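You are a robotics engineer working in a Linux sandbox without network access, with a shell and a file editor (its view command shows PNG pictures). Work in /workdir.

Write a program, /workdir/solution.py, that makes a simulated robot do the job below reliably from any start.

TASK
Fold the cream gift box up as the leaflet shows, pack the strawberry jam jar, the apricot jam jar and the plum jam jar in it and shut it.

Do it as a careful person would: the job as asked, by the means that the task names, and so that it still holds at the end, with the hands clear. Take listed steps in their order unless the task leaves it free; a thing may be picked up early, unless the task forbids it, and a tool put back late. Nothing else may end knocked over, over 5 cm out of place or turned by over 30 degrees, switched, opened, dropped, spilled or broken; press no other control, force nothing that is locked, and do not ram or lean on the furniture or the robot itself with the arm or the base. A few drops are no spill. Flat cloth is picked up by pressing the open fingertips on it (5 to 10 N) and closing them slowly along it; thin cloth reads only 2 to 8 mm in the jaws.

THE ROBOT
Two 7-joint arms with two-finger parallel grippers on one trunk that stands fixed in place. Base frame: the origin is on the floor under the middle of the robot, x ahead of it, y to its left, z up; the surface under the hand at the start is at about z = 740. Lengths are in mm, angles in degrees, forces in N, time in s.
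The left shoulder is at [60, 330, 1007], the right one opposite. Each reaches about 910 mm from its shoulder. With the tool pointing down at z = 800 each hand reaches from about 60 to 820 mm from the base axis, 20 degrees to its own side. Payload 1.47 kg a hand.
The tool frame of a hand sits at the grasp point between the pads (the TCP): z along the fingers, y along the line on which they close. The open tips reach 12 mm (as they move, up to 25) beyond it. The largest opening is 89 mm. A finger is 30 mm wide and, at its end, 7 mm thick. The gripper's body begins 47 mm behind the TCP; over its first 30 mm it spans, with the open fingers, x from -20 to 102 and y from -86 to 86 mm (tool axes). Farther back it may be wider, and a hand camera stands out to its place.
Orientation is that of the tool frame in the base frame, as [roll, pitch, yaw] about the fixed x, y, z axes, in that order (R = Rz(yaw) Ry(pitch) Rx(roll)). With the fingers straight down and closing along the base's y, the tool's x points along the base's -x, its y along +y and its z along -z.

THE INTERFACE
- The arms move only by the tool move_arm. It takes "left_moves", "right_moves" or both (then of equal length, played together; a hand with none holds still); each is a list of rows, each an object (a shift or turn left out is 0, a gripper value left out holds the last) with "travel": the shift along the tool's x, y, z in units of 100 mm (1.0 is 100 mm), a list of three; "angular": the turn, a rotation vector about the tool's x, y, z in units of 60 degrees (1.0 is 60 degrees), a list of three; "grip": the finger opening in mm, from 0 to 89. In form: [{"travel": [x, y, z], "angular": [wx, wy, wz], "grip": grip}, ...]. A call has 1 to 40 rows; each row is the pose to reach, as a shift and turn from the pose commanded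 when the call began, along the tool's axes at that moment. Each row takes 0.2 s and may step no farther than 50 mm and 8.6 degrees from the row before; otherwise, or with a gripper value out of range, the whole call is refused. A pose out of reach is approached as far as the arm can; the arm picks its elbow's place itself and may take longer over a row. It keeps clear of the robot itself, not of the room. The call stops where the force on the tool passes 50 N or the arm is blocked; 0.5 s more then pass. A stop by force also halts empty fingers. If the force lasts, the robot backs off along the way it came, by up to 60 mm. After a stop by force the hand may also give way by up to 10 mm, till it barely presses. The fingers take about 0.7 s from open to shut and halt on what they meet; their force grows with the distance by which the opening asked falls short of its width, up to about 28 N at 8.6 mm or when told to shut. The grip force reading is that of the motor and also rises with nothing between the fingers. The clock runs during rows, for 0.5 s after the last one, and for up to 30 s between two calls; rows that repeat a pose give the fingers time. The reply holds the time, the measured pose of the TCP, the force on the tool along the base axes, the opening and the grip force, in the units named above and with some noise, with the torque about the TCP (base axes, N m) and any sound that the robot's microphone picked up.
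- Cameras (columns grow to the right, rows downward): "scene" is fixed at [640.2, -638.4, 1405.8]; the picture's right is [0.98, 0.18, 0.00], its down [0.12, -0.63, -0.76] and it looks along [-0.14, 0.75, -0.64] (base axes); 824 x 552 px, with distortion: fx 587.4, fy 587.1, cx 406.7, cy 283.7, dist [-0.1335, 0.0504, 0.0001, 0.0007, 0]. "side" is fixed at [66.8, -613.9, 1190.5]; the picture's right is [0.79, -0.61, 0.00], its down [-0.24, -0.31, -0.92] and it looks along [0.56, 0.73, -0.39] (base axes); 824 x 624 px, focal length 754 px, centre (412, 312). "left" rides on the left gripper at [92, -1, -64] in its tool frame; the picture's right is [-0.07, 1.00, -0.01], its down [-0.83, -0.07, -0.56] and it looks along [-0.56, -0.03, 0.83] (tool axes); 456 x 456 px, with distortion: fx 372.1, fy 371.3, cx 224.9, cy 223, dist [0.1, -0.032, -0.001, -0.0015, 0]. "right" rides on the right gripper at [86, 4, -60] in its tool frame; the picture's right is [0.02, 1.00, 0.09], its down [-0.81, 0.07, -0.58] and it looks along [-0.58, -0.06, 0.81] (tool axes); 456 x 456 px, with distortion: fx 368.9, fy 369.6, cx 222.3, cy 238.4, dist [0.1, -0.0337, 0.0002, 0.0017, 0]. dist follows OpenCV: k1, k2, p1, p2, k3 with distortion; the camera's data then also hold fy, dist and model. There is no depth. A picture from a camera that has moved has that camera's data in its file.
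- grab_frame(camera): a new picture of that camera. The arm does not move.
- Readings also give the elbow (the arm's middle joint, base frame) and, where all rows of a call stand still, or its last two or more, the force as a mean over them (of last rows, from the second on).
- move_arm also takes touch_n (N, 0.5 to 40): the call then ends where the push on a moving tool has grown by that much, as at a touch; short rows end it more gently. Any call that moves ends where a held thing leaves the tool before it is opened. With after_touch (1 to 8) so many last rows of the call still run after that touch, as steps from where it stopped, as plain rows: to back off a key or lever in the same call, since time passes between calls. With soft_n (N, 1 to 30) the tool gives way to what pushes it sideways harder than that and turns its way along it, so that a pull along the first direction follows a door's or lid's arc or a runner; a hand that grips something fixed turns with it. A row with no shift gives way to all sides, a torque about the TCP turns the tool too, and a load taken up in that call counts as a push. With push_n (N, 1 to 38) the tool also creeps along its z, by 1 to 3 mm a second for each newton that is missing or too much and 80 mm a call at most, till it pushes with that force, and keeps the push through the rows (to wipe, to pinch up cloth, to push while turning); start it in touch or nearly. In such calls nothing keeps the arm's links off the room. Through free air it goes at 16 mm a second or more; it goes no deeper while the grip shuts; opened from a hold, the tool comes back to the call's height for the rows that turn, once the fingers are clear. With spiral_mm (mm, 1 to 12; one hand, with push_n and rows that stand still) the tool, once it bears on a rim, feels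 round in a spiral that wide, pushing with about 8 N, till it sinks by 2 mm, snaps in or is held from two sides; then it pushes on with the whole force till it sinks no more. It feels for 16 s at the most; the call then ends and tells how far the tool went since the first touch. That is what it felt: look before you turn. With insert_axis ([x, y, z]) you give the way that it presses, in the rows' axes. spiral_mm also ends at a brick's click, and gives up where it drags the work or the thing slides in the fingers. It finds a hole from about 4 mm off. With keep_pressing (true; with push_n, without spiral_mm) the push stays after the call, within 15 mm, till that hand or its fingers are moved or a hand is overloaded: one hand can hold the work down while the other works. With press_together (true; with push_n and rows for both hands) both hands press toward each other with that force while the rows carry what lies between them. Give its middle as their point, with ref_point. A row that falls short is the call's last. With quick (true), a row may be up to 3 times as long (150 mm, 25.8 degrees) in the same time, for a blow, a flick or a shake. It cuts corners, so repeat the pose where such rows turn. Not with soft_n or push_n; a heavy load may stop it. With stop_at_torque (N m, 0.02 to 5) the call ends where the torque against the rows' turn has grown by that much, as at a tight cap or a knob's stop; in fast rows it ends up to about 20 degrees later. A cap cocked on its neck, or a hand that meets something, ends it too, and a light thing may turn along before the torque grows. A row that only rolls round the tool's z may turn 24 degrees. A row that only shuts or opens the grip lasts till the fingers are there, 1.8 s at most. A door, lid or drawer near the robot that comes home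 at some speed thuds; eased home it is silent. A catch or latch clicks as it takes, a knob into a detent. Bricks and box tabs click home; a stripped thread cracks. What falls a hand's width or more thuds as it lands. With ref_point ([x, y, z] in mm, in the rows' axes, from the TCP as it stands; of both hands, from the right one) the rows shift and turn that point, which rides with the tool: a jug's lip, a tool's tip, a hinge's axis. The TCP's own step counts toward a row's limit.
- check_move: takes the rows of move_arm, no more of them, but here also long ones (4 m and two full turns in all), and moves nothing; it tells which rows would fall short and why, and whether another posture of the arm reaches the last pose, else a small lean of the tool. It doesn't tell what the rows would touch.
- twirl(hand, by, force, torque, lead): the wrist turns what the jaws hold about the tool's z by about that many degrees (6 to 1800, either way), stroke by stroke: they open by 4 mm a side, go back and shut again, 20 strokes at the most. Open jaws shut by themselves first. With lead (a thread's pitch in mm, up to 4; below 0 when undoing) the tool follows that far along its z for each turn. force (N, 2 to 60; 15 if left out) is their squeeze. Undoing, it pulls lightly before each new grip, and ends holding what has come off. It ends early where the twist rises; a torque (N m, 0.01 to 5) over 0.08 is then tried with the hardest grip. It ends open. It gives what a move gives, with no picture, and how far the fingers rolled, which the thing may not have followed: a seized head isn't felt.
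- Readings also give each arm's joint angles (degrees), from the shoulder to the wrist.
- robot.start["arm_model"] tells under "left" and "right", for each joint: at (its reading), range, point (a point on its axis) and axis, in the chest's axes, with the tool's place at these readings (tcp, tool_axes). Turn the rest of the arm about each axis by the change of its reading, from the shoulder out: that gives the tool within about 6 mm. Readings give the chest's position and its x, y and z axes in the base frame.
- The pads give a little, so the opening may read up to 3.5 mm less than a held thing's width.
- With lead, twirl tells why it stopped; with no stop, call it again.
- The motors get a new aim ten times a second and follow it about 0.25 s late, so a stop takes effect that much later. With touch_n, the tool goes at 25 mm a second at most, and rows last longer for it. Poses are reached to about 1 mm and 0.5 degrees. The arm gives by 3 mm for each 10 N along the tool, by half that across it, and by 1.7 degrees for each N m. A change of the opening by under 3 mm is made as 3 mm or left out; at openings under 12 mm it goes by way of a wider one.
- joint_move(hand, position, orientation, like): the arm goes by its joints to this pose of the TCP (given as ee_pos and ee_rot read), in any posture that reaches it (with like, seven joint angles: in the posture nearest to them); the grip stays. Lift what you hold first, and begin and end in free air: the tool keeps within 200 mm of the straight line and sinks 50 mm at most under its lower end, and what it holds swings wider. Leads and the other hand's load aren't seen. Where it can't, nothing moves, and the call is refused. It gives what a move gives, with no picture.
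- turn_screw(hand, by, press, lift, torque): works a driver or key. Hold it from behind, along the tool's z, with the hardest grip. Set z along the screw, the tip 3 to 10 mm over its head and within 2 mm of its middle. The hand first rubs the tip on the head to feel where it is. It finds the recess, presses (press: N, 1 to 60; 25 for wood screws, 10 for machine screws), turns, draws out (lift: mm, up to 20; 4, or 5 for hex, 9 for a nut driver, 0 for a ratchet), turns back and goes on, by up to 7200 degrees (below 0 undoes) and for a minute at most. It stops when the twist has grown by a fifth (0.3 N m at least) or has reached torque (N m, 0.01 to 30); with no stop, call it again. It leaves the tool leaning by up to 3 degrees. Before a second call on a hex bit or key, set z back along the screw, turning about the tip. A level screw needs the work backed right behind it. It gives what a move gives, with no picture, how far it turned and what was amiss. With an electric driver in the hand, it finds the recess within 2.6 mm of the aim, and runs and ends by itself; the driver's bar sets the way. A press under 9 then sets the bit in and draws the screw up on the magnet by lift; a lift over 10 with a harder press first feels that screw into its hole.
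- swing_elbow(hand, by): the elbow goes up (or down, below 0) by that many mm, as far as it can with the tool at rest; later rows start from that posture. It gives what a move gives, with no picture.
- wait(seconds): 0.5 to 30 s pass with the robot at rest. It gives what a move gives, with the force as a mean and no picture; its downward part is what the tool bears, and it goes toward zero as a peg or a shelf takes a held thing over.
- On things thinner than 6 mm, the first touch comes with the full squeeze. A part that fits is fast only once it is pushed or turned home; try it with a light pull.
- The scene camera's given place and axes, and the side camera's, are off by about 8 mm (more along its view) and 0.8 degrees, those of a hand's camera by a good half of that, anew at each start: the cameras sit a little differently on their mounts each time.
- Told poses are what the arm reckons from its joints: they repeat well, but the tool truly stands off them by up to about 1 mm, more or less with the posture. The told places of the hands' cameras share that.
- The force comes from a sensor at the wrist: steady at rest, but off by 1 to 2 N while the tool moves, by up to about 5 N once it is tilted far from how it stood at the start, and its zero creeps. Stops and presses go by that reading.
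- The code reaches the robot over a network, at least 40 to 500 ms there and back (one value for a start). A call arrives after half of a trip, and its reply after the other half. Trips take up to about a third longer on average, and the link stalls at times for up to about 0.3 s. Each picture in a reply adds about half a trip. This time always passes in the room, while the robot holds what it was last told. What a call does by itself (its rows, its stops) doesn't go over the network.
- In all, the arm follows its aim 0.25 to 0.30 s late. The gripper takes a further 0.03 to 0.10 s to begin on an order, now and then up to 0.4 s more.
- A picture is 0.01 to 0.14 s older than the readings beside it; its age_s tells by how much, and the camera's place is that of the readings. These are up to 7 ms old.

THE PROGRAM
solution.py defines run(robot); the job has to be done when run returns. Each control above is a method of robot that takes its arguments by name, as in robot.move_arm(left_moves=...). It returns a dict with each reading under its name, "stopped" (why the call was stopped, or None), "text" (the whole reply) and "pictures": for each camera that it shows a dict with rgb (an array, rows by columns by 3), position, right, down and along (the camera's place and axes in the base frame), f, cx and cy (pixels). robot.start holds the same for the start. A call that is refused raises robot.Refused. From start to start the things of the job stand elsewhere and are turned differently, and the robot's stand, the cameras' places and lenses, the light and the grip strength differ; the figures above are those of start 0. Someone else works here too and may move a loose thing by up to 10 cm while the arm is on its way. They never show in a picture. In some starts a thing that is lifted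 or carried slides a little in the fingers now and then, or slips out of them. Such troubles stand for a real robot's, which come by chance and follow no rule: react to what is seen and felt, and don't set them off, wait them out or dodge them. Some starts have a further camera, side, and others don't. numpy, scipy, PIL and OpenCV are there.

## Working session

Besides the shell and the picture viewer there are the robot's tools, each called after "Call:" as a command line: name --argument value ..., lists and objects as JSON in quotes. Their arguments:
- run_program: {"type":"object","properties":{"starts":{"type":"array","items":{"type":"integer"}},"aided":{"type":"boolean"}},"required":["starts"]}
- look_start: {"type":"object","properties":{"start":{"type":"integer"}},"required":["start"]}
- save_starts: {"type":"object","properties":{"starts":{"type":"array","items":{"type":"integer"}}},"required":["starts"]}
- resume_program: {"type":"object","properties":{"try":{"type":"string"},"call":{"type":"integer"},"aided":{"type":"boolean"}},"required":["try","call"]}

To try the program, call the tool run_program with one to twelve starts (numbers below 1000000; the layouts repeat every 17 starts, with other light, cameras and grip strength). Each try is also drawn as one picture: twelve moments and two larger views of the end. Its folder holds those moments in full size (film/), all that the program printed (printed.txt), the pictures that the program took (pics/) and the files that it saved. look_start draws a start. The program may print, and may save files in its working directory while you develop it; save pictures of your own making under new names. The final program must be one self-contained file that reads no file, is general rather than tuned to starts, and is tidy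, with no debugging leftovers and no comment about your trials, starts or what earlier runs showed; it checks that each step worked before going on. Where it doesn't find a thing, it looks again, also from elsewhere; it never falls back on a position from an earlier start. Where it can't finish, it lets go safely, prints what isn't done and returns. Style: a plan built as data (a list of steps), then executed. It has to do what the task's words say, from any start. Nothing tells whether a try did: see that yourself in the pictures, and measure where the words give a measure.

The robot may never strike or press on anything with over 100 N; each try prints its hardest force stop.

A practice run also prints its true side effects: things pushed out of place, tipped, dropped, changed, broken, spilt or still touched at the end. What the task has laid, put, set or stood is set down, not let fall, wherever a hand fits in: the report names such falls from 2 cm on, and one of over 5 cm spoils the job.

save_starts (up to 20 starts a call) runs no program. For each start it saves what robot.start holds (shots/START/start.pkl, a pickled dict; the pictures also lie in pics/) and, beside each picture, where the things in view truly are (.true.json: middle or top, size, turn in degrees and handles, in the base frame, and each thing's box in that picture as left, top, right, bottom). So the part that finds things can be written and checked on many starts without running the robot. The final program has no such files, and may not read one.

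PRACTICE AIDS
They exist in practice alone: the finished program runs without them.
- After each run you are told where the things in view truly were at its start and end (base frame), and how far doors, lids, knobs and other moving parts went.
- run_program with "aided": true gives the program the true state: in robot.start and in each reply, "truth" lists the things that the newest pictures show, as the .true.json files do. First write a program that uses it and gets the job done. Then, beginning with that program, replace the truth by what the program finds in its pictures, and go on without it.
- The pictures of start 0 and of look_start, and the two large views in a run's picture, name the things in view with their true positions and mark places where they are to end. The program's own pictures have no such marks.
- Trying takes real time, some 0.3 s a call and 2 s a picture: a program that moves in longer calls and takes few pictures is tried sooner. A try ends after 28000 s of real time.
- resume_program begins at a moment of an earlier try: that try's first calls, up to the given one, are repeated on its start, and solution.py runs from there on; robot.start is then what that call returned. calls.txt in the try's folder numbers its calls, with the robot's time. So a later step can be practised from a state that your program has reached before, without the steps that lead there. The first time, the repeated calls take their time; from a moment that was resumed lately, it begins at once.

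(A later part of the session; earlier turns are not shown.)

```bash
cd /workdir && cat src/e_prepare.py src/f_jars.py src/h_plan.py
```

```text
# ---------------------------------------------------------------- steps: getting ready

HAND_LENGTH = 272
CRAMPED_REACH = 280
BLANK_MIDDLE = vec(0, 50, 0)
FOLLOWS = 0.8

# Circles (X, Y, radius) that the blank and the low parts of the hands need, and the left wrist by the wall.
ROOM = np.array([(side * x, y, radius) for side in (1, -1) for x, y, radius in (
    (0, 50, 170), (50, 250, 40), (90, 185, 60), (170, 0, 140), (265, 0, 65), (235, 110, 65), (235, -110, 65))])
WRIST_ROOM = np.array([(-380, 0, 65), (-350, 118, 70)])
# Points that must lie on the table.
FOOTING = np.array([(-184, -50, 0), (150, -50, 0), (93, -60, 0), (-93, -60, 0)])
# The farthest and nearest places of the wrists.
WRISTS = {LEFT: np.array([(-100, 0, 260), (-60, -74, 280), (-295, 118, 216), (-277, 123, 166), (-218, 54, 380),
                         (-330, -118, 216)]),
          RIGHT: np.array([(32, 213, 352), (230, 238, 200), (295, 118, 216), (-35, 110, 470), (330, -118, 216)])}


def survey(hands):
    """Find the blank, the jars and the free table, and roughly how the cameras sit."""
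    job = hands.job
    views, trouble = job.look(), "the blank was not found"
    for stops in SURVEYS:
        views += job.look_around(stops)
        guess = Box({"x": 520, "y": -60, "z": 740, "yaw": 0})
        box = search_place(search_place(guess, views[:8], 372, 180, 12), views, 24, 6, 4)
        for camera, mount in job.mounts.items():
            mount[:] = 0
            aim_camera(box, views, camera)
        job.box = fit(box, views, {"x": 20, "y": 20, "z": 10, "yaw": 5}, job.mounts, (14, 10, 8, 5, 3, 2))
        if agreement(job.box, views)[1] < 0.7:
            continue
        job.box = box = fit(feel_table(job), views, {"x": 20, "y": 20, "z": 0.05, "yaw": 5}, job.mounts)
        like = Jar({"x": box["x"], "y": box["y"], "z": box["z"] + JAR_HEIGHT, "width": JAR_WIDTH})
        job.jars = [fit(jar, views, {"x": 5, "y": 5, "z": 3, "width": 3}, windows=(4, 3, 2, 2))
                    for jar in find_jars(views, box, like, TABLE_REACH)]
        if len(job.jars) == 3:
            size = {name: np.median([jar[name] for jar in job.jars]) for name in ("z", "width")}
            job.jars = [jar.changed(size) for jar in job.jars]
            job.table = Table(views, box, job.jars)
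            job.work_place = choose_work_place(job)
            return
        trouble = f"only {len(job.jars)} jars were found"
    raise Setback(trouble)


def feel_table(job):
    """The blank at its true height, found by touching it."""
    hand = job.nearer_hand(job.box.origin)
    above = job.rig.aim[hand]._replace(position=job.box.origin + 300 * EZ)

    def over(height):
        return {hand: [above._replace(position=job.box.origin + (height + finger_reach(89)) * EZ)]}

    job.rig.travel({hand: above})
    job.rig.move(over(20), rest=1)
    touched = job.rig.move(over(-18), step=1.6, touch_n=3)
    level = job.rig.pose(hand).position[2] - finger_reach(89) - CARD
    job.rig.move(over(250))
    if not touched:
        raise Setback("the table was not where it seemed to be")
    return job.box.changed({"z": level})


def excess(values):
    return np.sum(np.maximum(values, 0) ** 2, axis=-1)


def choose_work_place(job):
    """Where the blank has the table under it, room around it and both hands in reach."""
    origins = level_grid(vec(520, -60, job.box["z"]), 300, 5).reshape(-1, 1, 3)
    room, options = np.vstack([ROOM, WRIST_ROOM]), []
    for yaw in range(-150, -29, 2):
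        def placed(points):
            return origins + points @ rot(EZ, yaw).T

        reach = np.hstack([np.linalg.norm(placed(WRISTS[hand]) - job.rig.arms[hand].shoulder, axis=2) for hand in HANDS])
        cost = (excess(room[:, 2] - job.table.clearance(placed(room)))
                + 10 * excess(12 - job.table.depth(placed(FOOTING)))
                + (excess(reach - EASY_REACH) + excess(CRAMPED_REACH - reach)) / 4
                + (yaw + 90) ** 2 + 0.01 * np.sum((origins[:, 0, :2] - (450, -60)) ** 2, axis=1))
        options.append((cost.min(), yaw, *origins[cost.argmin(), 0, :2].tolist()))
    _, yaw, x, y = min(options)
    return job.box.changed({"x": x, "y": y, "yaw": yaw})


def way_to_go(start, goal):
    """The shift of the blank's middle and the turn about it that take it from start to goal."""
    return (goal.to_base(BLANK_MIDDLE) - start.to_base(BLANK_MIDDLE)) * (1, 1, 0), wrap(goal["yaw"] - start["yaw"])


def slid(blank, shift, turn):
    x, y, _ = blank.to_base(BLANK_MIDDLE) + shift - rot(EZ, blank["yaw"] + turn) @ BLANK_MIDDLE
    return blank.changed({"x": x, "y": y, "yaw": wrap(blank["yaw"] + turn)})


def room_to_spare(job, points):
    """How far points lie from the blank on its way and from the room needed for folding it."""
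    shift, turn = way_to_go(job.box, job.work_place)
    swept = np.vstack([slid(job.box, shift * min(t, 1), turn * max(t - 1, 0)).to_base(CUT_POINT[::4])
                       for t in np.linspace(0, 2, 41)])
    centres = job.work_place.to_base(ROOM)[:, :2]
    return np.minimum(cKDTree(swept[:, :2]).query(points[:, :2])[0] - 15,
                      np.min(np.linalg.norm(points[:, None, :2] - centres, axis=2) - ROOM[:, 2], axis=1))


def slide_stroke(hands, shift, turn):
    """Slide the blank under the fingertips. They stand on its nearer side, or at last on that with farther to go."""
    job, box, goal = hands.job, hands.box, slid(hands.box, shift, turn)
    side = np.sign(slid(box, shift / 2, turn / 2).from_base(job.rig.arms[hands.name].shoulder)[0])
    point, axes = vec(122 * side, 0, CARD), FROM_MIDDLE if side > 0 else FROM_SIDE
    if np.linalg.norm(shift) < 30 and abs(turn) < 12:
        point = max(point, MIRROR_X @ point, key=lambda spot: np.linalg.norm(goal.to_base(spot) - box.to_base(spot)))
    hands.fly(point + 100 * EZ, axes, 85)
    level = hands.touch(point + EZ, axes, 85)
    shares = np.linspace(0, 1 / FOLLOWS, 9)
    path = [swung(point + (level - CARD - 5) * EZ, axes, BLANK_MIDDLE, EZ, share * turn) for share in shares]
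    hands.go([(place + share * shift @ box.axes, turned, 85) for share, (place, turned) in zip(shares, path)],
             step=10, turn=4, rest=1)
    hands.shift((0, 0, 100), step=25)
    job.box = goal.changed({"z": box["z"] + level - CARD})
    hands.fly((0, 40, 240), axes, 85)


def slide_blank(hands):
    """Bring the blank to the work place: first its middle, then its turn."""
    job = hands.job
    job.travel({LEFT: Pose(vec(520, 290, 1020), down(160), 89)})
    for stroke in range(14):
        views = job.look()
        job.locate(views, search=30)
        job.track_jars(views)
        if room_to_spare(job, np.array([jar.origin for jar in job.jars])).min() < 12:
            raise Setback("a jar stands in the way")
        shift, turn = way_to_go(job.box, job.work_place)
        distance = np.linalg.norm(shift)
        if stroke and distance < 8 + stroke / 2 and abs(turn) < 2.5 + stroke / 6:
            return
        most = 30 if distance < 45 else 6
        slide_stroke(hands, shift * min(1, 90 / max(distance, 1)), np.clip(turn, -most, most))
    raise Setback("the blank does not follow the hand")


def calibrate(hands):
    """See the flat blank from all sides, to learn exactly how the cameras sit."""
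    job = hands.job
    views = []
    for point, azimuth, cameras in (((190, -30, 220), -130, None), ((160, 110, 200), 90, HANDS),
                                    ((150, 20, 50), 20, HANDS), ((200, 0, 170), 0, None)):
        hands.fly(point, down(azimuth), 89)
        views += job.look(cameras)
    job.box = fit(job.box, views, {"x": 5, "y": 5, "z": 0.05, "yaw": 2}, job.mounts, (10, 6, 4, 3, 2, 2))


# ---------------------------------------------------------------- steps: the jars

GRIP_DEPTH = 13
CARRY_HEIGHT = 18

Grip = namedtuple("Grip", "reach lean roll turns")
Grip.__doc__ = "A way to hold a jar: how far it reaches, and from which sides, counted round from the shoulder's."
PACKING_GRIP = Grip(745, 20, 0, range(25, 326, 5))
STRETCHED_GRIP = Grip(820, 37, 180, [*range(-60, -14, 5), *range(15, 61, 5)])


class Carry:
    """One jar on its way from the table to another place."""

    def __init__(self, job, jar):
        self.job, self.rig, self.jar = job, job.rig, jar
        self.hand = RIGHT if job.work_place.from_base(jar.origin)[0] > 0 else LEFT
        if np.linalg.norm((jar.origin - job.rig.arms[self.hand].shoulder)[:2]) > STRETCHED_GRIP.reach + 35:
            self.hand = job.nearer_hand(jar.origin)
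        self.arm, self.width, self.grip = job.rig.arms[self.hand], jar["width"], PACKING_GRIP

    def distance(self, points):
        return np.linalg.norm((points - self.arm.shoulder)[..., :2], axis=-1)

    def prepare_for(self, lid):
        if self.distance(lid) > self.grip.reach:
            self.grip = STRETCHED_GRIP

    def free_spot(self, room, reach):
        """The best spot near the jar to stand it, by the room that it leaves there."""
        table, spots = self.job.table, level_grid(self.jar.origin, 400, 8).reshape(-1, 3)
        others = cKDTree([other.origin for other in self.job.jars + self.job.packed if other is not self.jar])
        distance = self.distance(spots)
        lacking = [45 - room(spots), 100 - table.clearance(spots), 50 - table.depth(spots), 85 - others.query(spots)[0],
                   distance - reach, (distance - PACKING_GRIP.reach + 25) / 4, 420 - distance]
        cost = excess(np.transpose(lacking)) + np.linalg.norm(spots - self.jar.origin, axis=1)
        return spots[cost.argmin()].astype(float)

    def pose(self, lid, azimuth, height, opening):
        """The hand at a height above its grip on a jar with its lid at that place."""
        point, axes = lid + (height - GRIP_DEPTH) * EZ, lean(down(azimuth + self.grip.roll), azimuth, self.grip.lean)
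        return self.arm.reaching(Pose(point - (finger_reach(self.width) - 3) * axes[:, 2], axes, opening), point)

    def best_azimuth(self, lid):
        """The side from which the fingers miss the other jars and the arm stands well."""
        job = self.job
        if job.rolled and self.grip is PACKING_GRIP and np.all(np.abs(job.box.from_base(lid))[:2] < (160, 90)):
            return job.box["yaw"] - 90
        others = cKDTree([jar.origin for jar in job.jars + job.packed if jar is not self.jar])

        def azimuth(turn):
            return azimuth_of(self.arm.shoulder - lid) - SIGN[self.hand] * turn

        def cost(turn):
            back = sind(self.grip.lean) * heading(azimuth(turn))
            fingers = [lid + side * heading(azimuth(turn) + 90) + up * back for side in (36, -36) for up in (0, 20)]
            wrist = lid + HAND_LENGTH * back
            lacking = vec(4 * (48 - others.query(fingers)[0].min()), self.distance(wrist) - EASY_REACH,
                          (400 - self.distance(wrist)) / 3, 70 - job.table.clearance(wrist))
            return excess(lacking) + abs(turn - 45) / 4

        return azimuth(min(self.grip.turns, key=cost))

    def go(self, poses, **options):
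        """Follow the poses. With touch_n, returns whether something was touched."""
        stopped = self.rig.move({self.hand: poses}, loaded=self.job.carry is self, **options)
        self.check_hold()
        if stopped and "touch_n" not in options:
            raise Setback(stopped)
        return bool(stopped)

    def bring(self, lid, azimuth):
        try:
            self.job.travel({self.hand: self.pose(lid, azimuth, CARRY_HEIGHT, 0)}, self.jar)
        finally:
            self.check_hold()

    def update(self, jar):
        self.job.jars[self.job.jars.index(self.jar)] = self.jar = jar

    def holds(self):
        return self.rig.pose(self.hand).opening > 0.75 * self.width

    def approach(self):
        """Come down over the jar, looking at each height whether it still stands there."""
        heights = [150, 40]
        for _ in range(9):
            self.prepare_for(self.jar.origin)
            azimuth, high = self.best_azimuth(self.jar.origin), heights[0] > 200
            self.job.travel({self.hand: self.pose(self.jar.origin, azimuth, heights[0], self.width + 20)})
            seen = self.job.find_jar_again(self.jar, self.job.look(None if high else [self.hand]))
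            if seen is None and not high:
                heights = [260, 150, 40] if heights[0] == 150 else [150, 40]
                continue
            seen = seen or self.search()
            moved = np.linalg.norm(seen.origin - self.jar.origin)
            self.update(seen)
            heights = heights[1:] if moved < 12 else [150, 40]
            if not heights:
                return azimuth
        raise Setback("a jar does not stay in view")

    def search(self):
        views = []
        for stops in SURVEYS:
            views += self.job.look_around(stops)
            seen = self.job.find_jar_again(self.jar, views, TABLE_REACH)
            if seen:
                return seen
        raise Setback("a jar is no longer to be seen")

    def pick(self):
        azimuth, lid = self.approach(), self.jar.origin
        self.go([self.pose(lid, azimuth, 27, self.width + 20)])
        blocked = self.go([self.pose(lid, azimuth, 0, self.width + 20)], step=5, touch_n=6)
        if not blocked:
            self.go([self.pose(lid, azimuth, 0, 0)])
        if blocked or not self.holds():
            raise Setback("the fingers missed the jar")
        self.width, self.job.carry = self.rig.pose(self.hand).opening + 1.3, self
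        self.go([self.pose(lid, azimuth, height, 0) for height in (8, CARRY_HEIGHT)], step=20)

    def check_hold(self):
        if self.job.carry is self and not self.holds():
            x, y, _ = self.rig.pose(self.hand).position
            self.update(self.jar.changed({"x": x, "y": y}))
            self.job.carry = None
            raise Setback("the jar slipped out of the fingers")

    def set_down(self, lid, azimuth):
        self.go([self.pose(lid, azimuth, 12, 0)], step=20, rest=1)
        self.go([self.pose(lid, azimuth, -6, 0)], step=2, touch_n=2)
        self.job.carry = None
        self.update(self.jar.changed(dict(zip("xyz", lid))))
        self.go([self.rig.aim[self.hand]._replace(opening=self.width + 6)], rest=1)
        self.go([self.pose(lid, azimuth, 30, self.width + 6)], step=15)

    def set_aside(self, lid):
        azimuth = self.best_azimuth(lid)
        self.bring(lid, azimuth)
        self.set_down(lid, azimuth)
        self.go([self.pose(lid, azimuth, 170, self.width + 6)])

    def set_in_box(self, spot):
        """Bring the jar low over the table to the box's side, see where the box is and lift the jar over the wall."""
        job, side = self.job, SIGN[self.hand]
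        gate, turned_in = job.box.to_base((210 * side, -5, JAR_HEIGHT)), job.box["yaw"] - 90 - 40 * side
        self.bring(gate, turned_in)
        job.locate(job.look())
        self.check_hold()
        lid, azimuth = job.box.to_base((*spot, self.jar["z"] - job.box["z"] + CARD)), job.box["yaw"] - 90
        wall, before = job.box.to_base((125 * side, -12, JAR_HEIGHT)), lid - 15 * job.box.axes[:, 1]
        self.go([self.pose(gate, turned_in, 45, 0), self.pose(wall, azimuth - 10 * side, 76, 0),
                 self.pose(before, azimuth, 73, 0), self.pose(lid, azimuth, 50, 0)], step=30)
        self.set_down(lid, azimuth)
        job.jars.remove(self.jar)
        job.packed.append(self.jar)
        opening, away = self.width + 6, job.box.to_base((170 * side, -12, JAR_HEIGHT))
        self.go([self.pose(before, azimuth, 60, opening)])
        job.travel({self.hand: self.pose(away, azimuth - 25 * side, 75, opening)})


def clear_jars(hands):
    """Set aside the jars that stand in the way."""
    job = hands.job

    def room(points):
        return room_to_spare(job, points)

    for _ in range(5):
        spare = room(np.array([jar.origin for jar in job.jars]))
        if spare.min() > 25 and not job.carry:
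            return
        carry = job.carry or Carry(job, job.jars[spare.argmin()])
        if not job.carry:
            carry.prepare_for(carry.free_spot(room, STRETCHED_GRIP.reach))
            carry.pick()
        carry.set_aside(carry.free_spot(room, carry.grip.reach))


def pack_jar(hands, spot):
    """Stand the nearest jar in the box. One that takes a stretch to reach is brought nearer first."""
    job = hands.job
    for _ in range(3):
        if not job.carry:
            Carry(job, min(job.jars, key=lambda jar: np.linalg.norm(jar.origin - job.box.origin))).pick()
        if job.carry.grip is PACKING_GRIP:
            job.carry.set_in_box(spot)
            return
        walls = cKDTree(job.box.surface()[:, :2])
        job.carry.set_aside(job.carry.free_spot(lambda points: walls.query(points[:, :2])[0] - 50, EASY_REACH + 10))
    raise Setback("the jar stays out of reach")


# ---------------------------------------------------------------- the plan

Step = namedtuple("Step", "name hands action arguments folds checks back", defaults=((), None, {}, 0))
Step.__doc__ = """An action of some hands. After a step with folds (panels and their usual angles) the box is
found anew, and the panels in checks must lie in their ranges. A failed step is taken up again, back steps earlier."""

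TRIES = 4


def end_wall_steps(end):
    wall, ear = f"{END_NAME[end]} wall", f"right {END_NAME[end]} ear"
    return [
        Step(f"bend the {ear} up", [RIGHT], bend_ear, [end], {ear: 19}, {ear: (12, 70)}),
        Step(f"raise the {wall}", [RIGHT], raise_wall, [end], {wall: 26, ear: 24}, {wall: (17, 80)}, back=1),
    ]


def overbend_step(end, action):
    wall = f"{END_NAME[end]} wall"
    ears = {f"{side} {END_NAME[end]} ear": -43 for side in HANDS}
    return Step(f"fold the {wall} upright", [RIGHT], action, [], {wall: 98, "lid": 0, **ears}, {wall: (84, 120)})


def side_steps(side):
    outer, top, inner = f"{side} outer wall", f"{side} wall top", f"{side} inner wall"
    ears = {end: f"{side} {END_NAME[end]} ear" for end in (FRONT, BACK)}
    return [Step(f"fold the {ear} in", [side], fold_ear, [end], {ear: 83}, {ear: (68, 115)}) for end, ear in ears.items()] + [
        Step(f"bend the {side} side up", [side], bend_side, [], {outer: 1, top: 10, inner: 2}, {top: (4, 60)}),
        Step(f"raise the {side} side", [side], raise_side, [], {outer: 40, top: 15, inner: 3}, {outer: (28, 80)}, back=1),
        Step(f"roll the {inner} in", [side], roll_side, [],
             {outer: 90, top: 89, inner: 91, ears[FRONT]: 90, ears[BACK]: 90, "front wall": 89.5, "back wall": 89.5},
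             {outer: (78, 112)}),
    ]


PLAN = [
    Step("find the blank and the jars", HANDS, survey),
    Step("set aside the jars that are in the way", HANDS, clear_jars),
    Step("slide the blank to the work place", [RIGHT], slide_blank, back=1),
    Step("measure the blank closely", HANDS, calibrate),
    Step("hold the base down", [LEFT], hold_down, [50, 72, 26], back=2),
    *end_wall_steps(BACK),
    *end_wall_steps(FRONT),
    Step("hold the left side down", [LEFT], hold_down, [184, 85, 28]),
    overbend_step(BACK, crease_back_wall),
    overbend_step(FRONT, crease_front_wall),
    Step("hold the base between the walls", [RIGHT], hold_inside),
    Step("let go of the left side", [LEFT], leave_hold, [0], {"back wall": 89}, {"back wall": (70, 110)}),
    *side_steps(LEFT),
    Step("hold the left wall", [LEFT], hold_side_wall, [30]),
    Step("let go of the base", [RIGHT], leave_hold, [130], {}),
    *side_steps(RIGHT),
    Step("let go of the left wall", [LEFT], leave_side_wall, [], {}),
    Step("pack the first jar", HANDS, pack_jar, [(0, 24)], {}),
    Step("pack the second jar", HANDS, pack_jar, [(35, -16)], {}),
    Step("pack the third jar", HANDS, pack_jar, [(-35, -16)], {}),
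    Step("turn the box into reach", [LEFT], turn_box, [], {}),
    Step("bend the lid's wings", HANDS, bend_wings, [], {"left lid wing": 48, "right lid wing": 48},
         {"left lid wing": (25, 100), "right lid wing": (25, 100)}),
    Step("fold the lid's wings", HANDS, crease_wings, [], {"left lid wing": 91, "right lid wing": 91, "lid": 0},
         {"left lid wing": (80, 110), "right lid wing": (80, 110)}),
    Step("bend the tuck flap", [RIGHT], bend_flap, [], {"tuck flap": 55, "lid": 6}, {"tuck flap": (38, 90)}),
    Step("back the box", [LEFT], back_the_box, [], {}),
    Step("shut the lid", [RIGHT], shut_lid, [], {"lid": 90, "tuck flap": 89}, {"lid": (85, 100)}),
    Step("take the hands away", [LEFT], leave_back, [], {"lid": 90}, {"lid": (83, 100)}, back=2),
]


def faults(job, step):
    """Look at the box and list the step's folds that are not as they should be."""
    if step.folds is not None:
        views = job.look()
        job.locate(views, step.folds, step.checks)
        job.track_jars(views)
    return [f"the {panel} stands at {job.box[panel]:.0f} degrees"
            for panel, (low, high) in step.checks.items() if not low <= job.box[panel] <= high]


def take_step(job, step):
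    hands = Hands(job, *step.hands)
    step.action(hands, *step.arguments)
    if faults(job, step):
        view_from_above(hands)
        seen = faults(job, step)
        if seen:
            raise Setback(" and ".join(seen))


def recover(job, step):
    """Get the step's hands clear, renew the other hand's hold and see how the box stands now."""
    free = [hand for hand in step.hands if not (job.carry and job.carry.hand == hand)]
    if job.table:
        Hands(job, *free).back_off()
        for hand, force in list(job.presses.items()):
            Hands(job, hand).press(force)
        view_from_above(Hands(job, *free))
        faults(job, step._replace(folds=step.folds or {}))


def let_go(job):
    """Put back a jar that is still in the hand and take both hands off the box."""
    if job.carry:
        job.carry.set_aside(job.carry.jar.origin)
    for hand in HANDS:
        Hands(job, hand).back_off()


def attempt(action, job, *arguments):
    """Run an action and return what went wrong, or None."""
    try:
        action(job, *arguments)
    except (Setback, job.robot.Refused) as trouble:
        return trouble
    return None


def run(robot):
    job, index, failures = Job(robot), 0, [0] * len(PLAN)
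    while index < len(PLAN):
        step = PLAN[index]
        trouble = attempt(take_step, job, step)
        if trouble is None:
            index += 1
            continue
        print(f"Could not {step.name}: {trouble}.")
        failures[index] += 1
        if failures[index] == TRIES:
            attempt(let_go, job)
            print("Not done:", "; ".join(step.name for step in PLAN[index:]) + ".")
            return
        attempt(recover, job, step)
        index -= step.back
    print("The box is folded, packed and shut.")
```

```bash
cd /workdir && cat dev/shim.py dev/mk.py dev/x_tuck.py; cat dev/f.sh dev/g.sh dev/d.sh; ls runs | tail -20
```

```text
# ======================= dev shim
import pickle, builtins, time, traceback, os
np.set_printoptions(precision=1, suppress=True, linewidth=220)
_log = open('log.txt', 'w'); _det = open('detail.txt', 'w')
def print(*a):
    builtins.print(*a, file=_log, flush=True); builtins.print(*a, file=_det, flush=True)
def short(k): return ''.join(w[0] for w in k.split())
class Spy:
    def __init__(s, robot):
        s.r = robot; s.start = robot.start; s.Refused = robot.Refused; s.n = 0; s.npic = 0; s.T = {}; s.fresh = {}; s.job = None; s.note(robot.start)
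    def note(s, rep):
        tr = rep.get('truth') or []
        for t in tr['things'] if isinstance(tr, dict) else tr:
            s.T[t['name'].replace('cream gift box ', '')] = s.fresh[t['name'].replace('cream gift box ', '')] = t
    def box(s):
        T = s.fresh
        if 'cream gift box' not in T: return None
        t = T['cream gift box']; ys = [t['yaw']]
        for k, o in (('front wall', 180), ('back wall', 0), ('right outer wall', 90), ('left outer wall', -90), ('lid', 0)):
            if k in T: ys.append(t['yaw'] + wrap(azimuth_of(T[k]['axis']) + o - t['yaw']))
        return Box(dict(x=t['centre'][0], y=t['centre'][1], z=(sum(t['foot_top_z']) + t['centre'][2]) / 3 - 1.5, yaw=np.mean(ys), tilt=t['tilt'], **{k: v['now'] for k, v in T.items() if 'now' in v and k in PANEL_INDEX}))
    def __getattr__(s, name):
        def call(**kw):
            rep = getattr(s.r, name)(**kw); s.n += 1
            if name == 'grab_frame': s.npic += 1; rep['pictures'][kw['camera']]['call'] = s.n
            else: s.fresh = {}
            s.note(rep)
            if name != 'grab_frame' and s.job:
                job = s.job; job.rig.reply = rep; out = f"  [{s.n}] {rep['time']:.0f}"
                for h in HANDS:
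                    H = Hands(job, h); mv = '*' if h + '_moves' in kw else ' '
                    out += f" |{mv}{h[0]} {H.tip() if job.box else job.rig.pose(h).position} F{H.force() if job.box else ''} g{rep[h + '_grip_width']}"
                b = s.box()
                if b: out += ' ' + ' '.join(f"{short(k)}={v:.0f}" for k, v in sorted(b.state.items()) if k in PANEL_INDEX and abs(v) > 1.5) + ' @%d,%d,%d/%.1f/%d' % (b['x'], b['y'], b['z'], b['yaw'], b['tilt'])
                builtins.print(re.sub(' +', ' ', out), file=_det, flush=True)
                if name == 'joint_move': builtins.print('   JM', vec(*s.trace[-1][1][kw['hand']][0]) if s.trace else '', vec(*rep[kw['hand'] + '_joint angles']), file=_det)
                if rep['left_elbow'][1] > 350 and 'left_moves' in kw: print('   !! elbow', s.n, rep['left_elbow'])
                if any(rep[h + '_joint angles'][5] < 3 and h + '_moves' in kw for h in HANDS): print('   !! J6', s.n)
                s.trace.append((s.n, {h: (rep[h + '_joint angles'], rep[h + '_elbow'], rep[h + '_ee_pos'], rep[h + '_ee_rot'], rep[h + '_grip_width']) for h in HANDS}))
                for k, v in rep.items():
                    if not k.startswith(('left_', 'right_', 'chest', 'text', 'time', 'truth', 'pictures', 'arm_model', 'stopped in row', 'stops so far'))  and (k, str(v)) not in s.said and 'joints allow' not in k and v:
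                        if 'so far' in k: s.said.add((k, str(v)))
                        if 'blocked' in str(v): print('   joints', rep['left_joint angles'], rep['left_elbow'], rep['right_joint angles'])
                        quiet = k == 'stopped' and ('changed by as' in v or 'held thing' in v)
                        builtins.print('   !!', s.n, k, v, file=_det, flush=True) if quiet else print('   !!', s.n, k[:150], str(v)[:150])
            return rep
        return call
    trace = []; said = set()
_locate = Job.locate; LOCS = []
def pose4(b): return vec(b['x'], b['y'], b['z'], b['yaw'])
def compare(job, keys=()):
    t = job.robot.box(); b = job.box
    out = ' '.join(f"{short(k)}={b[k]:.0f}" + (f"({t[k]:.0f})" if t and k in t.state else '') for k in PANEL_INDEX if k in keys or t and k in t.state and abs(t[k] - b[k]) > 5)
    return (f"err{wrap(pose4(b) - pose4(t))} " if t else f"{pose4(b)} ") + out
def locate(self, views, expected=None, unsure=(), **kw):
    prior = self.box.state; t0 = time.time(); _locate(self, views, expected, unsure, **kw); t = self.robot.box(); n, a = agreement(self.box, views)
    LOCS.append(dict(step=self.stepname, prior=prior, expected=expected, unsure=list(unsure), truth=t and t.state, got=self.box.state, views=[(v.camera, v.picture.get('call'), v.spheres, v.mount.copy()) for v in views]))
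    pickle.dump(LOCS, open('locs.pkl', 'wb'))
    print(re.sub(' +', ' ', f"     loc {n} {a:.2f} {compare(self, unsure)}"))
    if CFG.get('truth') and t: self.box = self.box.changed({k: v for k, v in t.state.items() if k in unsure and abs(v - self.box[k]) > 6 or k in ('x', 'y', 'yaw') and abs(wrap(v - self.box[k])) > 2})
    if CFG.get('truth'): self.box = self.box.changed({k: expected[k] for k in unsure if not (t and k in t.state) and abs(self.box[k] - expected[k]) > 12})
Job.locate = locate
_track = Job.track_jars
def track(self, views):
    old = list(self.jars); _track(self, views)
    for a, b in zip(old, self.jars):
        if a is not b: print('   JAR moved', a.origin[:2].round(), b.origin[:2].round(), [t['centre'][:2] for k, t in self.robot.T.items() if 'jam jar' in k])
Job.track_jars = track
PLAN0 = list(PLAN); _take = take_step; SAVED = {}
def take_step(job, step):
    i = [s is step for s in PLAN0].index(True); job.stepname = step.name
    SAVED[job.robot.n] = (i, dict(box=job.box and job.box.state, work=job.work_place and job.work_place.state, jars=[j.state for j in job.jars], packed=[j.state for j in job.packed], presses=dict(job.presses), rolled={k: v - job.rig.clicks for k, v in job.rolled.items()}, mounts={k: v.copy() for k, v in job.mounts.items()}, aim={h: tuple(p) for h, p in job.rig.aim.items()}))
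    pickle.dump(dict(steps=SAVED, table=job.table and job.table.__dict__, start={k: v for k, v in job.start0.items() if k in ('arm_model', 'chest position')}, trace=Spy.trace), open('state.pkl', 'wb'))
    if i >= CFG.get('stop', 99): raise SystemExit
    print(f"{i} [{job.robot.n}] t={job.rig.reply['time']:.0f} {step.name}")
    try: _take(job, step)
    except Setback as e:
        print('   SETBACK', str(e)[:200])
        if CFG.get('halt'): job.look(); raise SystemExit
        raise
    if step.action in (survey, calibrate): print('    ', compare(job), 'work', pose4(job.work_place), 'jars', *[j.origin[:2].round() for j in job.jars])
_init = Job.__init__
def init(self, robot):
    global FIRST
    spy = Spy(robot); self.start0 = robot.start
    if RESUME:
        import base64, zlib
        R = pickle.loads(zlib.decompress(base64.b64decode(RESUME))); i, S = R['state']; self.start0 = R['start']
        spy.start = {**robot.start, **R['start'], 'pictures': S['mounts']}
        if 'left_ee_pos' not in robot.start: spy.start = {**robot.wait(seconds=.5), **R['start'], 'pictures': S['mounts']}; R['n'] += 1
        _init(self, spy); spy.n = R['n']
        self.mounts = S['mounts']; self.box = Box(S['box']); self.work_place = Box(S['work']); self.jars = [Jar(j) for j in S['jars']]; self.packed = [Jar(j) for j in S['packed']]; self.presses = S['presses']; self.rolled = S['rolled'] if isinstance(S['rolled'], dict) else {k: 0 for k in S['rolled']}
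        self.table = Table.__new__(Table); self.table.__dict__.update(R['table']); self.rig.aim = {h: Pose(*p) for h, p in S['aim'].items()}
        del PLAN[:CFG.get('first', i)]
    else: _init(self, spy)
    spy.job = self
Job.__init__ = init
_run = run
def run(robot):
    try: _run(robot); print('END')
    except SystemExit: print('HALT')
    except Exception: print(traceback.format_exc()[-1200:])
    S = pickle.load(open('state.pkl', 'rb')); S['trace'] = Spy.trace; pickle.dump(S, open('state.pkl', 'wb'))
"""mk.py [final] | [key=value ...] [resume=runs/X:step]"""
import sys, glob, pickle, base64, zlib, py_compile
src=''.join(open(f).read() for f in sorted(glob.glob('/workdir/src/[a-z]_*.py')))
if sys.argv[1:]!=['final']:
    cfg=dict(a.split('=') for a in sys.argv[1:]); res=None; extra=cfg.pop('extra',None)
    if 'resume' in cfg:
        d,st=cfg.pop('resume').split(':'); d=glob.glob(f'/workdir/runs/{d}*')[0]; S=pickle.load(open(d+'/state.pkl','rb'))
        n=int(st); print('resume',d,'call',n,'step',S['steps'][n][0])
        res=base64.b64encode(zlib.compress(pickle.dumps(dict(state=S['steps'][n],table=S['table'],start=S['start'],n=n)))).decode()
    src+=f"\nCFG={ {k:int(v) for k,v in cfg.items()} }\nRESUME={res!r}\n"+open('/workdir/dev/shim.py').read()+(open(f'/workdir/dev/{extra}.py').read() if extra else '')
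open('/workdir/solution.py','w').write(src); py_compile.compile('/workdir/solution.py',doraise=True)

def tuck_in(hands):
    def steering(lid, flap, more=0):
        front = on_flap(lid, flap, 34)
        span = on_flap(lid, 0, -34) - heading(lid)[:2] - front
        tilt, opening = (azimuth_of(span), np.linalg.norm(span)) if azimuth_of(span) > 0 else (0, min(span[0], 50))
        return Tip(vec(LID_PRESS_X, front[0] + more, front[1]), lean(FROM_MIDDLE, -90, tilt), opening,
                   (0, -opening / 2, 0))
    first = steering(7, 56)
    hands.fly(*first._replace(point=first.point + 35 * EZ))
    for s in (first, steering(15,59), steering(23, 62), steering(30,65), steering(38, 68), steering(47,80)):
        hands.go([s], step=8)
        hands.job.robot.grab_frame(camera='scene'); hands.job.robot.grab_frame(camera='right')
    raise SystemExit
sh /workdir/dev/d.sh $1 $2 $3 260 | sed -E 's/ (lbe|lfe|rbe|rfe|liw|low|lwt|riw|row|rwt)=[-0-9]+//g; s/\| [lr] \[[^]]*\] F\[[^]]*\] g[0-9]+ //; s/stopped stopped//; s/; the commanded.*//' | grep -v "^ JM"
sh /workdir/dev/d.sh $1 $2 $3 260 | sed -E 's/ (bw|fw|lbe|lfe|rbe|rfe)=[-0-9]+//g; s/\| [lr] \[[^]]*\] F\[[^]]*\] g[0-9]+ //; s/stopped stopped//; s/; the commanded.*//' | grep -v "^ JM"
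# d.sh run from to
cd /workdir; awk -v a=$2 -v b=$3 '{ if (match($0,/^ \[[0-9]+\]/)) n=substr($0,3,RLENGTH-3)+0; if (n>=a && n<=b) print }' runs/$1/detail.txt | sed 's/\.[0-9]\b//g; s/\. / /g; s/\.\]/]/g; s/  */ /g; s/\[ /[/g' | cut -c1-${4:-170}
063_start3
063_start5
063_start6
063_start7
063_start8
064_start7
065_start10
065_start15
066_start10
067_start15
068_start15
069_start0
069_start10
069_start11
069_start12
069_start14
069_start16
069_start5
069_start9
070_start11
```

```bash
cd /workdir && for s in 0 5 16 11 10; do echo == $s; grep -n "bend the tuck flap\|back the box\|shut the lid" runs/069_start$s/log.txt | head -3; done; sh dev/f.sh 069_start11 605 680
```

```text
== 0
71:33 [561] t=924 bend the tuck flap
73:34 [574] t=951 back the box
75:35 [583] t=964 shut the lid
== 5
88:33 [657] t=1016 bend the tuck flap
90:34 [671] t=1044 back the box
92:35 [680] t=1055 shut the lid
== 16
72:33 [591] t=783 bend the tuck flap
74:34 [604] t=806 back the box
76:35 [613] t=816 shut the lid
== 11
76:33 [622] t=844 bend the tuck flap
78:34 [635] t=866 back the box
80:35 [643] t=876 shut the lid
== 10
91:33 [641] t=970 bend the tuck flap
93:34 [654] t=995 back the box
95:35 [663] t=1006 shut the lid
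 [605] 827 |*l [137 21 172] F[0 -0 0] g42 |*r [137 20 172] F[-0 -0 -0] g42 bw=90 llw=47 rlw=47 @465,-38,746/-88/0
 [606] 828 |*l [149 25 175] F[0 0 0] g50 |*r [150 24 174] F[-0 -0 -0] g50 bw=90 llw=47 rlw=47 @465,-38,746/-88/0
 [607] 830 | r [150 24 174] F[-0 -0 -1 ] g50 bw=90 llw=47 rlw=47 @465,-38,746/-88/0
 loc 667 0.79 err[-0 -0 0 0 ] llw=47(47) rlw=48(47)
32 [611] t=830 fold the lid's wings
 [612] 833 | r [149 27 175 ] F[-0 -0 -1] g50 llw=47 rlw=47 @465,-38,746/-88/0
 [613] 835 |*l [148 48 113] F[0 -0 0] g45 |*r [149 47 112] F[-0 -1 -1] g44 llw=47 rlw=47 @465,-38,746/-88/0
 [614] 837 |*l [85 43 113] F[2 -0 0] g44 |*r [86 43 113] F[1 -0 -1] g45 llw=100 rlw=99 @465,-38,746/-89/0
 [615] 840 |*l [59 55 113] F[2 -0 0] g8 |*r [60 56 113] F[1 -0 -1 ] g7 llw=170 rlw=171 @464,-40,746/-88/0
 [616] 842 |*l [139 41 113 ] F[0 0 0] g56 |*r [138 41 112] F[-0 -1 -1] g55 llw=89 rlw=90 @466,-40,746/-88/0
 [617] 843 |*l [150 25 175 ] F[0 -0 0] g50 |*r [150 25 175] F[-0 -0 -1] g50 llw=89 rlw=90 @466,-40,746/-88/0
 [618] 844 | r [150 25 174] F[-0 -0 -1] g50 llw=89 rlw=90 @466,-40,746/-88/0
 loc 740 0.79 err[-0 -0 0 -0 ] llw=88(89) rlw=90(90)
33 [622] t=844 bend the tuck flap
 [623] 848 |*r [150 -40 244] F[0 -0 -0] g0 bw=90 llw=89 rlw=90 @466,-40,746/-88/0
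 [624] 850 |*r [0 59 239] F[-0 0 -0] g0 bw=90 llw=89 rlw=90 @466,-40,746/-88/0
 [625] 851 |*r [0 58 223] F[-0 -0 -0] g0 bw=90 llw=89 rlw=90 @466,-40,746/-88/0
 [626] 852 |*r [0 59 220] F[-0 -0 -0] g0 bw=90 llw=89 rlw=90 @466,-40,746/-88/0
 !! 626  in row 6 (right hand): the force on the tool changed by as much as was asked
 [627] 859 |*r [-0 -13 147] F[-0 -1 2] g0 bw=90 fw=89 llw=89 l=7 rlw=90 tf=103 @466,-40,746/-88/0
 [628] 860 |*r [-0 -16 202] F[-0 -0 -0] g0 fw=89 llw=89 rlw=90 tf=52 @466,-40,746/-88/0
 [629] 861 |*r [0 -17 232 ] F[-0 -0 0 ] g0 fw=89 llw=89 rlw=90 tf=52 @466,-40,746/-88/0
 [630] 865 |*r [109 -0 240] F[-0 -0 -0] g50 llw=89 rlw=90 tf=52 @466,-40,746/-88/0
 [631] 866 | r [110 -0 239] F[0 -0 -0] g50 llw=89 rlw=90 tf=52 @466,-40,746/-88/0
 loc 637 0.85 err[-0 0 0 0] tf=51(52)
34 [635] t=866 back the box
 [636] 870 |*l [111 104 70] F[0 0 0] g0 bw=90 fw=89 llw=89 rlw=90 tf=52 @466,-40,746/-88/0
 [637] 872 |*l [43 88 38] F[0 0 0] g0 bw=90 fw=89 llw=89 rlw=90 tf=52 @466,-40,746/-88/0
 [638] 875 |*l [41 71 37] F[0 1 0] g0 bw=90 fw=89 llw=89 rlw=90 tf=52 @464,-40,746/-88/0
 [639] 876 | r [110 -0 239] F[-0 -0 -0] g50 bw=90 fw=89 llw=89 rlw=90 tf=52 @464,-40,746/-88/0
 loc 498 0.87 err[-0 0 0 -0] 
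35 [643] t=876 shut the lid
 [644] 880 |*r [-34 31 220] F[-0 -0 -0] g35 bw=90 fw=89 llw=89 rlw=90 tf=52 @464,-40,746/-88/0
 [645] 884 |*r [-35 -18 142] F[1 -1 5] g53 bw=91 fw=89 llw=89 l=23 rlw=90 tf=74 @464,-40,746/-88/0
 [646] 886 |*r [-35 -26 118] F[1 -2 5] g54 bw=91 fw=89 llw=89 l=30 rlw=90 tf=86 @464,-40,746/-88/0
 [647] 888 |*r [-36 -25 108] F[1 -4 8] g50 bw=91 fw=89 llw=89 l=32 rlw=90 tf=90 @465,-39,746/-88/0
 [648] 890 |*r [-36 -23 102 ] F[-0 -4 6] g45 bw=91 fw=89 llw=89 l=32 rlw=90 tf=94 @465,-39,746/-88/0
 !! 648  in row 4 (right hand): the held thing left the tool
 [649] 890 |*r [-36 -21 101] F[1 -5 8] g46 bw=90 fw=89 llw=89 l=32 rlw=90 tf=91 @465,-39,746/-88/0
 [650] 892 |*r [-36 -23 92] F[0 -5 7] g44 bw=90 fw=89 llw=89 l=37 rlw=90 tf=90 @465,-39,746/-88/0
 [651] 893 |*r [-37 -25 85] F[-0 -5 6] g44 bw=90 fw=89 llw=89 l=42 rlw=90 tf=91 @465,-39,746/-88/0
 [652] 895 |*r [-37 -28 77] F[0 -7 7] g44 bw=90 fw=89 llw=89 l=47 rlw=90 tf=90 @465,-39,746/-88/0
 [653] 896 |*r [-37 -31 71 ] F[0 -9 8] g48 bw=89 fw=90 llw=89 l=52 rlw=90 tf=88 @466,-38,746/-88/0
 [654] 898 |*r [-38 -40 76] F[0 -12 11 ] g51 bw=88 fw=89 llw=89 l=53 rlw=90 tf=75 @466,-37,748/-89/2
 [655] 899 |*r [-39 -46 77] F[0 -19 15] g49 bw=88 fw=89 llw=89 l=68 rlw=90 tf=66 @466,-36,759/-88/13
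 [656] 900 |*r [-39 -52 73] F[4 -29 20] g46 bw=88 fw=90 llw=89 l=84 rlw=90 tf=66 @469,-33,768/-84/23
 [657] 902 |*r [-40 -56 67 ] F[4 -35 23] g45 bw=84 fw=91 llw=89 l=88 rlw=90 tf=58 @472,-32,763/-84/18
 [658] 904 |*r [-36 -42 104] F[2 -8 8] g49 bw=90 fw=91 llw=89 l=66 rlw=90 tf=89 @459,-40,772/-83/27
 [659] 905 |*r [-34 -41 190] F[-0 -0 -1 ] g48 bw=90 fw=91 llw=89 l=46 rlw=90 tf=52 @453,-43,746/-85/0
 [660] 908 |*r [110 -68 149] F[-0 -0 -0] g60 bw=90 llw=89 l=46 rlw=90 tf=52 @453,-43,746/-85/0
 [661] 910 | r [110 -68 148] F[-0 -0 -0] g60 bw=90 llw=89 l=46 rlw=90 tf=52 @453,-43,746/-85/0
 loc 267 0.82 err[-0 -0 0 0] l=47(46)
 [666] 918 |*r [197 -29 188] F[-0 -0 -0] g88 bw=90 fw=91 llw=89 l=46 rlw=90 tf=52 @453,-43,746/-85/0
 [667] 919 | r [197 -29 188] F[-0 -0 -0] g88 bw=90 fw=91 llw=89 l=46 rlw=90 tf=52 @453,-43,746/-85/0
 loc 330 0.87 err[-0 -0 0 0] l=47(46)
 SETBACK the lid stands at 47 degrees
Could not shut the lid: the lid stands at 47 degrees.
 [672] 922 |*r [197 -28 187] F[-0 -0 -0] g88 bw=90 fw=91 llw=89 l=46 rlw=90 tf=52 @453,-43,746/-85/0
 [673] 924 |*r [197 -28 267] F[-0 -0 -0] g88 bw=90 fw=91 llw=89 l=46 rlw=90 tf=52 @453,-43,746/-85/0
 [674] 926 | r [197 -29 268] F[0 -0 -0] g88 bw=90 fw=91 llw=89 l=46 rlw=90 tf=52 @453,-43,746/-85/0
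 [675] 927 |*r [198 -31 189] F[-0 -0 -0] g88 bw=90 fw=91 llw=89 l=46 rlw=90 tf=52 @453,-43,746/-85/0
 [676] 928 | r [198 -31 190] F[-0 -0 -0] g88 bw=90 fw=91 llw=89 l=46 rlw=90 tf=52 @453,-43,746/-85/0
 loc 333 0.86 err[-0 -0 0 0] l=47(46)
35 [680] t=928 shut the lid
```

```bash
cd /workdir && sh dev/f.sh 069_start16 613 632; sh dev/f.sh 069_start10 663 680;  sh dev/f.sh 069_start9 725 735; sh dev/f.sh 069_start12 636 646
```

```text
 [614] 820 |*r [-34 32 219] F[-0 -0 0] g33 bw=90 fw=89 llw=88 l=5 rlw=90 tf=50 @451,28,730/-87/0
 [615] 824 |*r [-35 -18 138] F[-2 -0 1] g51 bw=91 fw=89 llw=88 l=32 rlw=90 tf=75 @451,28,730/-87/0
 [616] 826 |*r [-35 -26 117] F[-0 -2 4] g50 bw=91 fw=89 llw=88 l=43 rlw=90 tf=80 @451,28,730/-87/0
 [617] 828 |*r [-35 -25 103] F[-2 -2 2] g46 bw=91 fw=89 llw=88 l=50 rlw=90 tf=93 @452,28,730/-88/0
 [618] 830 |*r [-35 -25 98 ] F[-0 -3 2] g42 bw=91 fw=89 llw=88 l=54 rlw=90 tf=103 @452,28,730/-88/0
 !! 618  in row 4 (right hand): the held thing left the tool
 [619] 830 |*r [-35 -23 97] F[-1 -3 2] g42 bw=91 fw=89 llw=88 l=54 rlw=90 tf=107 @453,28,730/-88/0
 [620] 832 |*r [-35 -23 88] F[-1 -3 1] g40 bw=91 fw=89 llw=88 l=59 rlw=90 tf=114 @453,28,730/-88/0
 [621] 833 |*r [-35 -26 82] F[-1 -3 1] g40 bw=91 fw=89 llw=88 l=63 rlw=90 tf=114 @453,28,730/-88/0
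 [622] 834 |*r [-34 -27 74] F[-1 -2 0] g40 bw=91 fw=89 llw=88 l=68 rlw=90 tf=114 @453,28,730/-88/0
 [623] 836 |*r [-35 -29 71] F[0 -1 5] g44 bw=91 fw=89 llw=88 l=69 rlw=90 tf=111 @453,28,730/-88/0
 [624] 837 |*r [-34 -36 71] F[0 1 1] g48 bw=91 fw=88 llw=88 l=73 rlw=90 tf=101 @449,28,730/-87/0
 [625] 838 |*r [-35 -39 71] F[0 -0 2] g47 bw=91 fw=89 llw=89 l=77 rlw=90 tf=99 @447,29,730/-87/0
 [626] 840 |*r [-35 -41 69 ] F[0 -0 2] g47 bw=91 fw=89 llw=89 l=84 rlw=90 tf=95 @447,29,730/-87/0
 [627] 841 |*r [-35 -40 63] F[-1 -1 2] g47 bw=91 fw=89 llw=89 l=90 rlw=90 tf=90 @447,29,730/-87/0
 [628] 843 |*r [-35 -40 102] F[-0 -0 -0] g47 bw=91 fw=89 llw=89 l=90 rlw=90 tf=90 @447,29,730/-87/0
 [629] 844 |*r [-34 -41 192] F[-0 -0 -0] g47 bw=91 fw=89 llw=89 l=90 rlw=90 tf=90 @447,29,730/-87/0
 [630] 847 |*r [110 -69 149] F[-0 -0 -0] g60 bw=91 fw=89 llw=89 l=90 rlw=90 tf=90 @447,29,730/-87/0
 [631] 848 | r [110 -69 149] F[-0 -0 -0] g60 bw=91 fw=89 llw=89 l=90 rlw=90 tf=90 @447,29,730/-87/0
 loc 155 0.84 err[0 1 0 0] l=90(90)
36 [635] t=848 take the hands away
 [664] 1010 |*r [-35 31 220] F[-0 -0 -0] g34 bw=90 fw=90 llw=88 rlw=98 tf=52 @626,-210,738/-73/0
 [665] 1014 |*r [-35 -17 142] F[0 -2 5] g54 bw=91 fw=90 llw=88 l=23 rlw=98 tf=74 @626,-210,738/-74/0
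 [666] 1016 |*r [-35 -25 119] F[0 -2 6 ] g55 bw=91 fw=90 llw=88 l=30 rlw=98 tf=86 @626,-209,738/-74/0
 [667] 1018 |*r [-35 -23 107] F[-0 -3 7] g53 bw=91 fw=90 llw=88 l=32 rlw=98 tf=88 @627,-209,738/-74/0
 [668] 1021 |*r [-35 -22 102] F[0 -3 6] g47 bw=91 fw=90 llw=88 l=32 rlw=98 tf=92 @627,-209,738/-74/0
 !! 668  in row 4 (right hand): the held thing left the tool
 [669] 1022 |*r [-35 -22 100] F[0 -4 8] g48 bw=91 fw=90 llw=88 l=32 rlw=98 tf=89 @627,-209,738/-74/0
 [670] 1024 |*r [-35 -24 92] F[0 -4 6] g45 bw=91 fw=90 llw=88 l=38 rlw=98 tf=93 @627,-209,738/-74/0
 !! 670  in row 4 (right hand): the held thing left the tool
 [671] 1025 |*r [-36 -22 93 ] F[0 -5 8 ] g45 bw=90 fw=90 llw=88 l=37 rlw=98 tf=97 @627,-208,738/-74/0
 [672] 1027 |*r [-36 -25 85] F[-0 -6 7] g44 bw=90 fw=90 llw=88 l=42 rlw=98 tf=97 @627,-208,738/-74/0
 !! 672  in row 4 (right hand): the held thing left the tool
 [673] 1028 |*r [-36 -24 84] F[-0 -6 7] g44 bw=90 fw=90 llw=88 l=43 rlw=98 tf=101 @628,-208,738/-74/0
 [674] 1030 |*r [-36 -26 77] F[0 -7 7] g44 bw=90 fw=90 llw=88 l=49 rlw=98 tf=100 @629,-207,738/-75/0
 [675] 1031 |*r [-37 -29 71] F[0 -9 9] g47 bw=89 fw=90 llw=88 l=53 rlw=98 tf=97 @629,-207,738/-74/0
 [676] 1032 |*r [-36 -40 74] F[1 -11 10] g51 bw=87 fw=89 llw=88 l=58 rlw=98 tf=82 @628,-207,742/-74/5
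 [677] 1034 |*r [-38 -42 76] F[-0 -17 14] g49 bw=87 fw=89 llw=88 l=72 rlw=98 tf=77 @629,-205,754/-73/17
 [678] 1035 |*r [-37 -44 76] F[2 -27 23] g48 bw=86 fw=90 llw=89 l=83 rlw=98 tf=70 @634,-203,760/-69/24
 [679] 1037 |*r [-36 -45 71] F[5 -31 26] g48 bw=84 fw=91 llw=89 l=89 rlw=98 tf=54 @637,-202,760/-67/24
 [680] 1039 |*r [-35 -41 102] F[0 -4 3] g53 bw=89 fw=91 llw=88 l=62 rlw=98 tf=69 @624,-212,752/-70/15
 [726] 1131 |*r [149 -39 245] F[-0 1 -0] g0 bw=90 llw=96 rlw=91 @455,39,742/-91/0
 [727] 1134 |*r [0 60 240] F[-0 0 -0] g0 bw=90 llw=96 rlw=91 @455,39,742/-91/0
 [728] 1136 |*r [0 59 223] F[-0 1 -0] g0 bw=90 llw=96 rlw=91 @455,39,742/-91/0
 [729] 1138 |*r [0 60 220] F[-0 0 0] g0 bw=90 llw=96 rlw=91 @455,39,742/-91/0
 !! 729  in row 5 (right hand): the force on the tool changed by as much as was asked
 [730] 1144 |*r [-1 -14 147] F[0 -1 2] g0 fw=90 llw=95 l=53 rlw=91 tf=6 @524,40,742/-90/0
 [731] 1146 |*r [-0 -17 202] F[-0 0 -1] g0 fw=90 llw=95 l=23 rlw=91 @524,40,742/-90/0
 [732] 1147 |*r [-0 -16 232 ] F[-0 1 -1] g0 bw=91 fw=90 llw=95 l=23 rlw=91 @524,40,742/-90/0
 [733] 1151 |*r [109 -0 239] F[-0 0 -0] g49 fw=90 llw=95 l=23 rlw=91 @524,40,742/-90/0
 [734] 1153 | r [109 -0 239] F[-0 1 -0] g49 fw=90 llw=95 l=23 rlw=91 @524,40,742/-90/0
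 loc 765 0.29 err[-69 -0 0 -1] l=5(23) tf=59(1)
34 [738] t=1153 back the box
 [637] 1154 |*r [149 -39 245] F[-0 -1 0] g0 bw=90 llw=91 rlw=91 @443,50,739/-88/0
 [638] 1156 |*r [0 58 240] F[0 -1 1] g0 bw=90 llw=91 rlw=91 @443,50,739/-88/0
 [639] 1159 |*r [0 58 223] F[0 -1 0] g0 bw=90 llw=91 rlw=91 @443,50,739/-88/0
 [640] 1161 |*r [0 59 220] F[0 -1 1] g0 bw=90 llw=91 rlw=91 @443,50,739/-88/0
 !! 640  in row 5 (right hand): the force on the tool changed by as much as was asked
 [641] 1168 |*r [-0 -14 147] F[0 -4 4] g0 fw=90 llw=91 l=53 rlw=91 tf=7 @511,52,739/-88/0
 [642] 1170 |*r [-0 -16 202] F[0 -1 0] g0 fw=90 llw=91 l=24 rlw=91 @511,52,739/-88/0
 [643] 1171 |*r [-0 -17 232] F[0 -1 0] g0 fw=90 llw=91 l=24 rlw=91 @511,52,739/-88/0
 [644] 1175 |*r [109 -0 240] F[-0 -1 1] g50 fw=90 llw=91 l=24 rlw=91 @511,52,739/-88/0
 [645] 1177 | r [109 -0 240] F[-0 -1 0] g50 fw=90 llw=91 l=24 rlw=91 @511,52,739/-88/0
 loc 650 0.29 err[-67 -0 -0 -1] l=7(24) tf=42(1)
34 [649] t=1177 back the box
```

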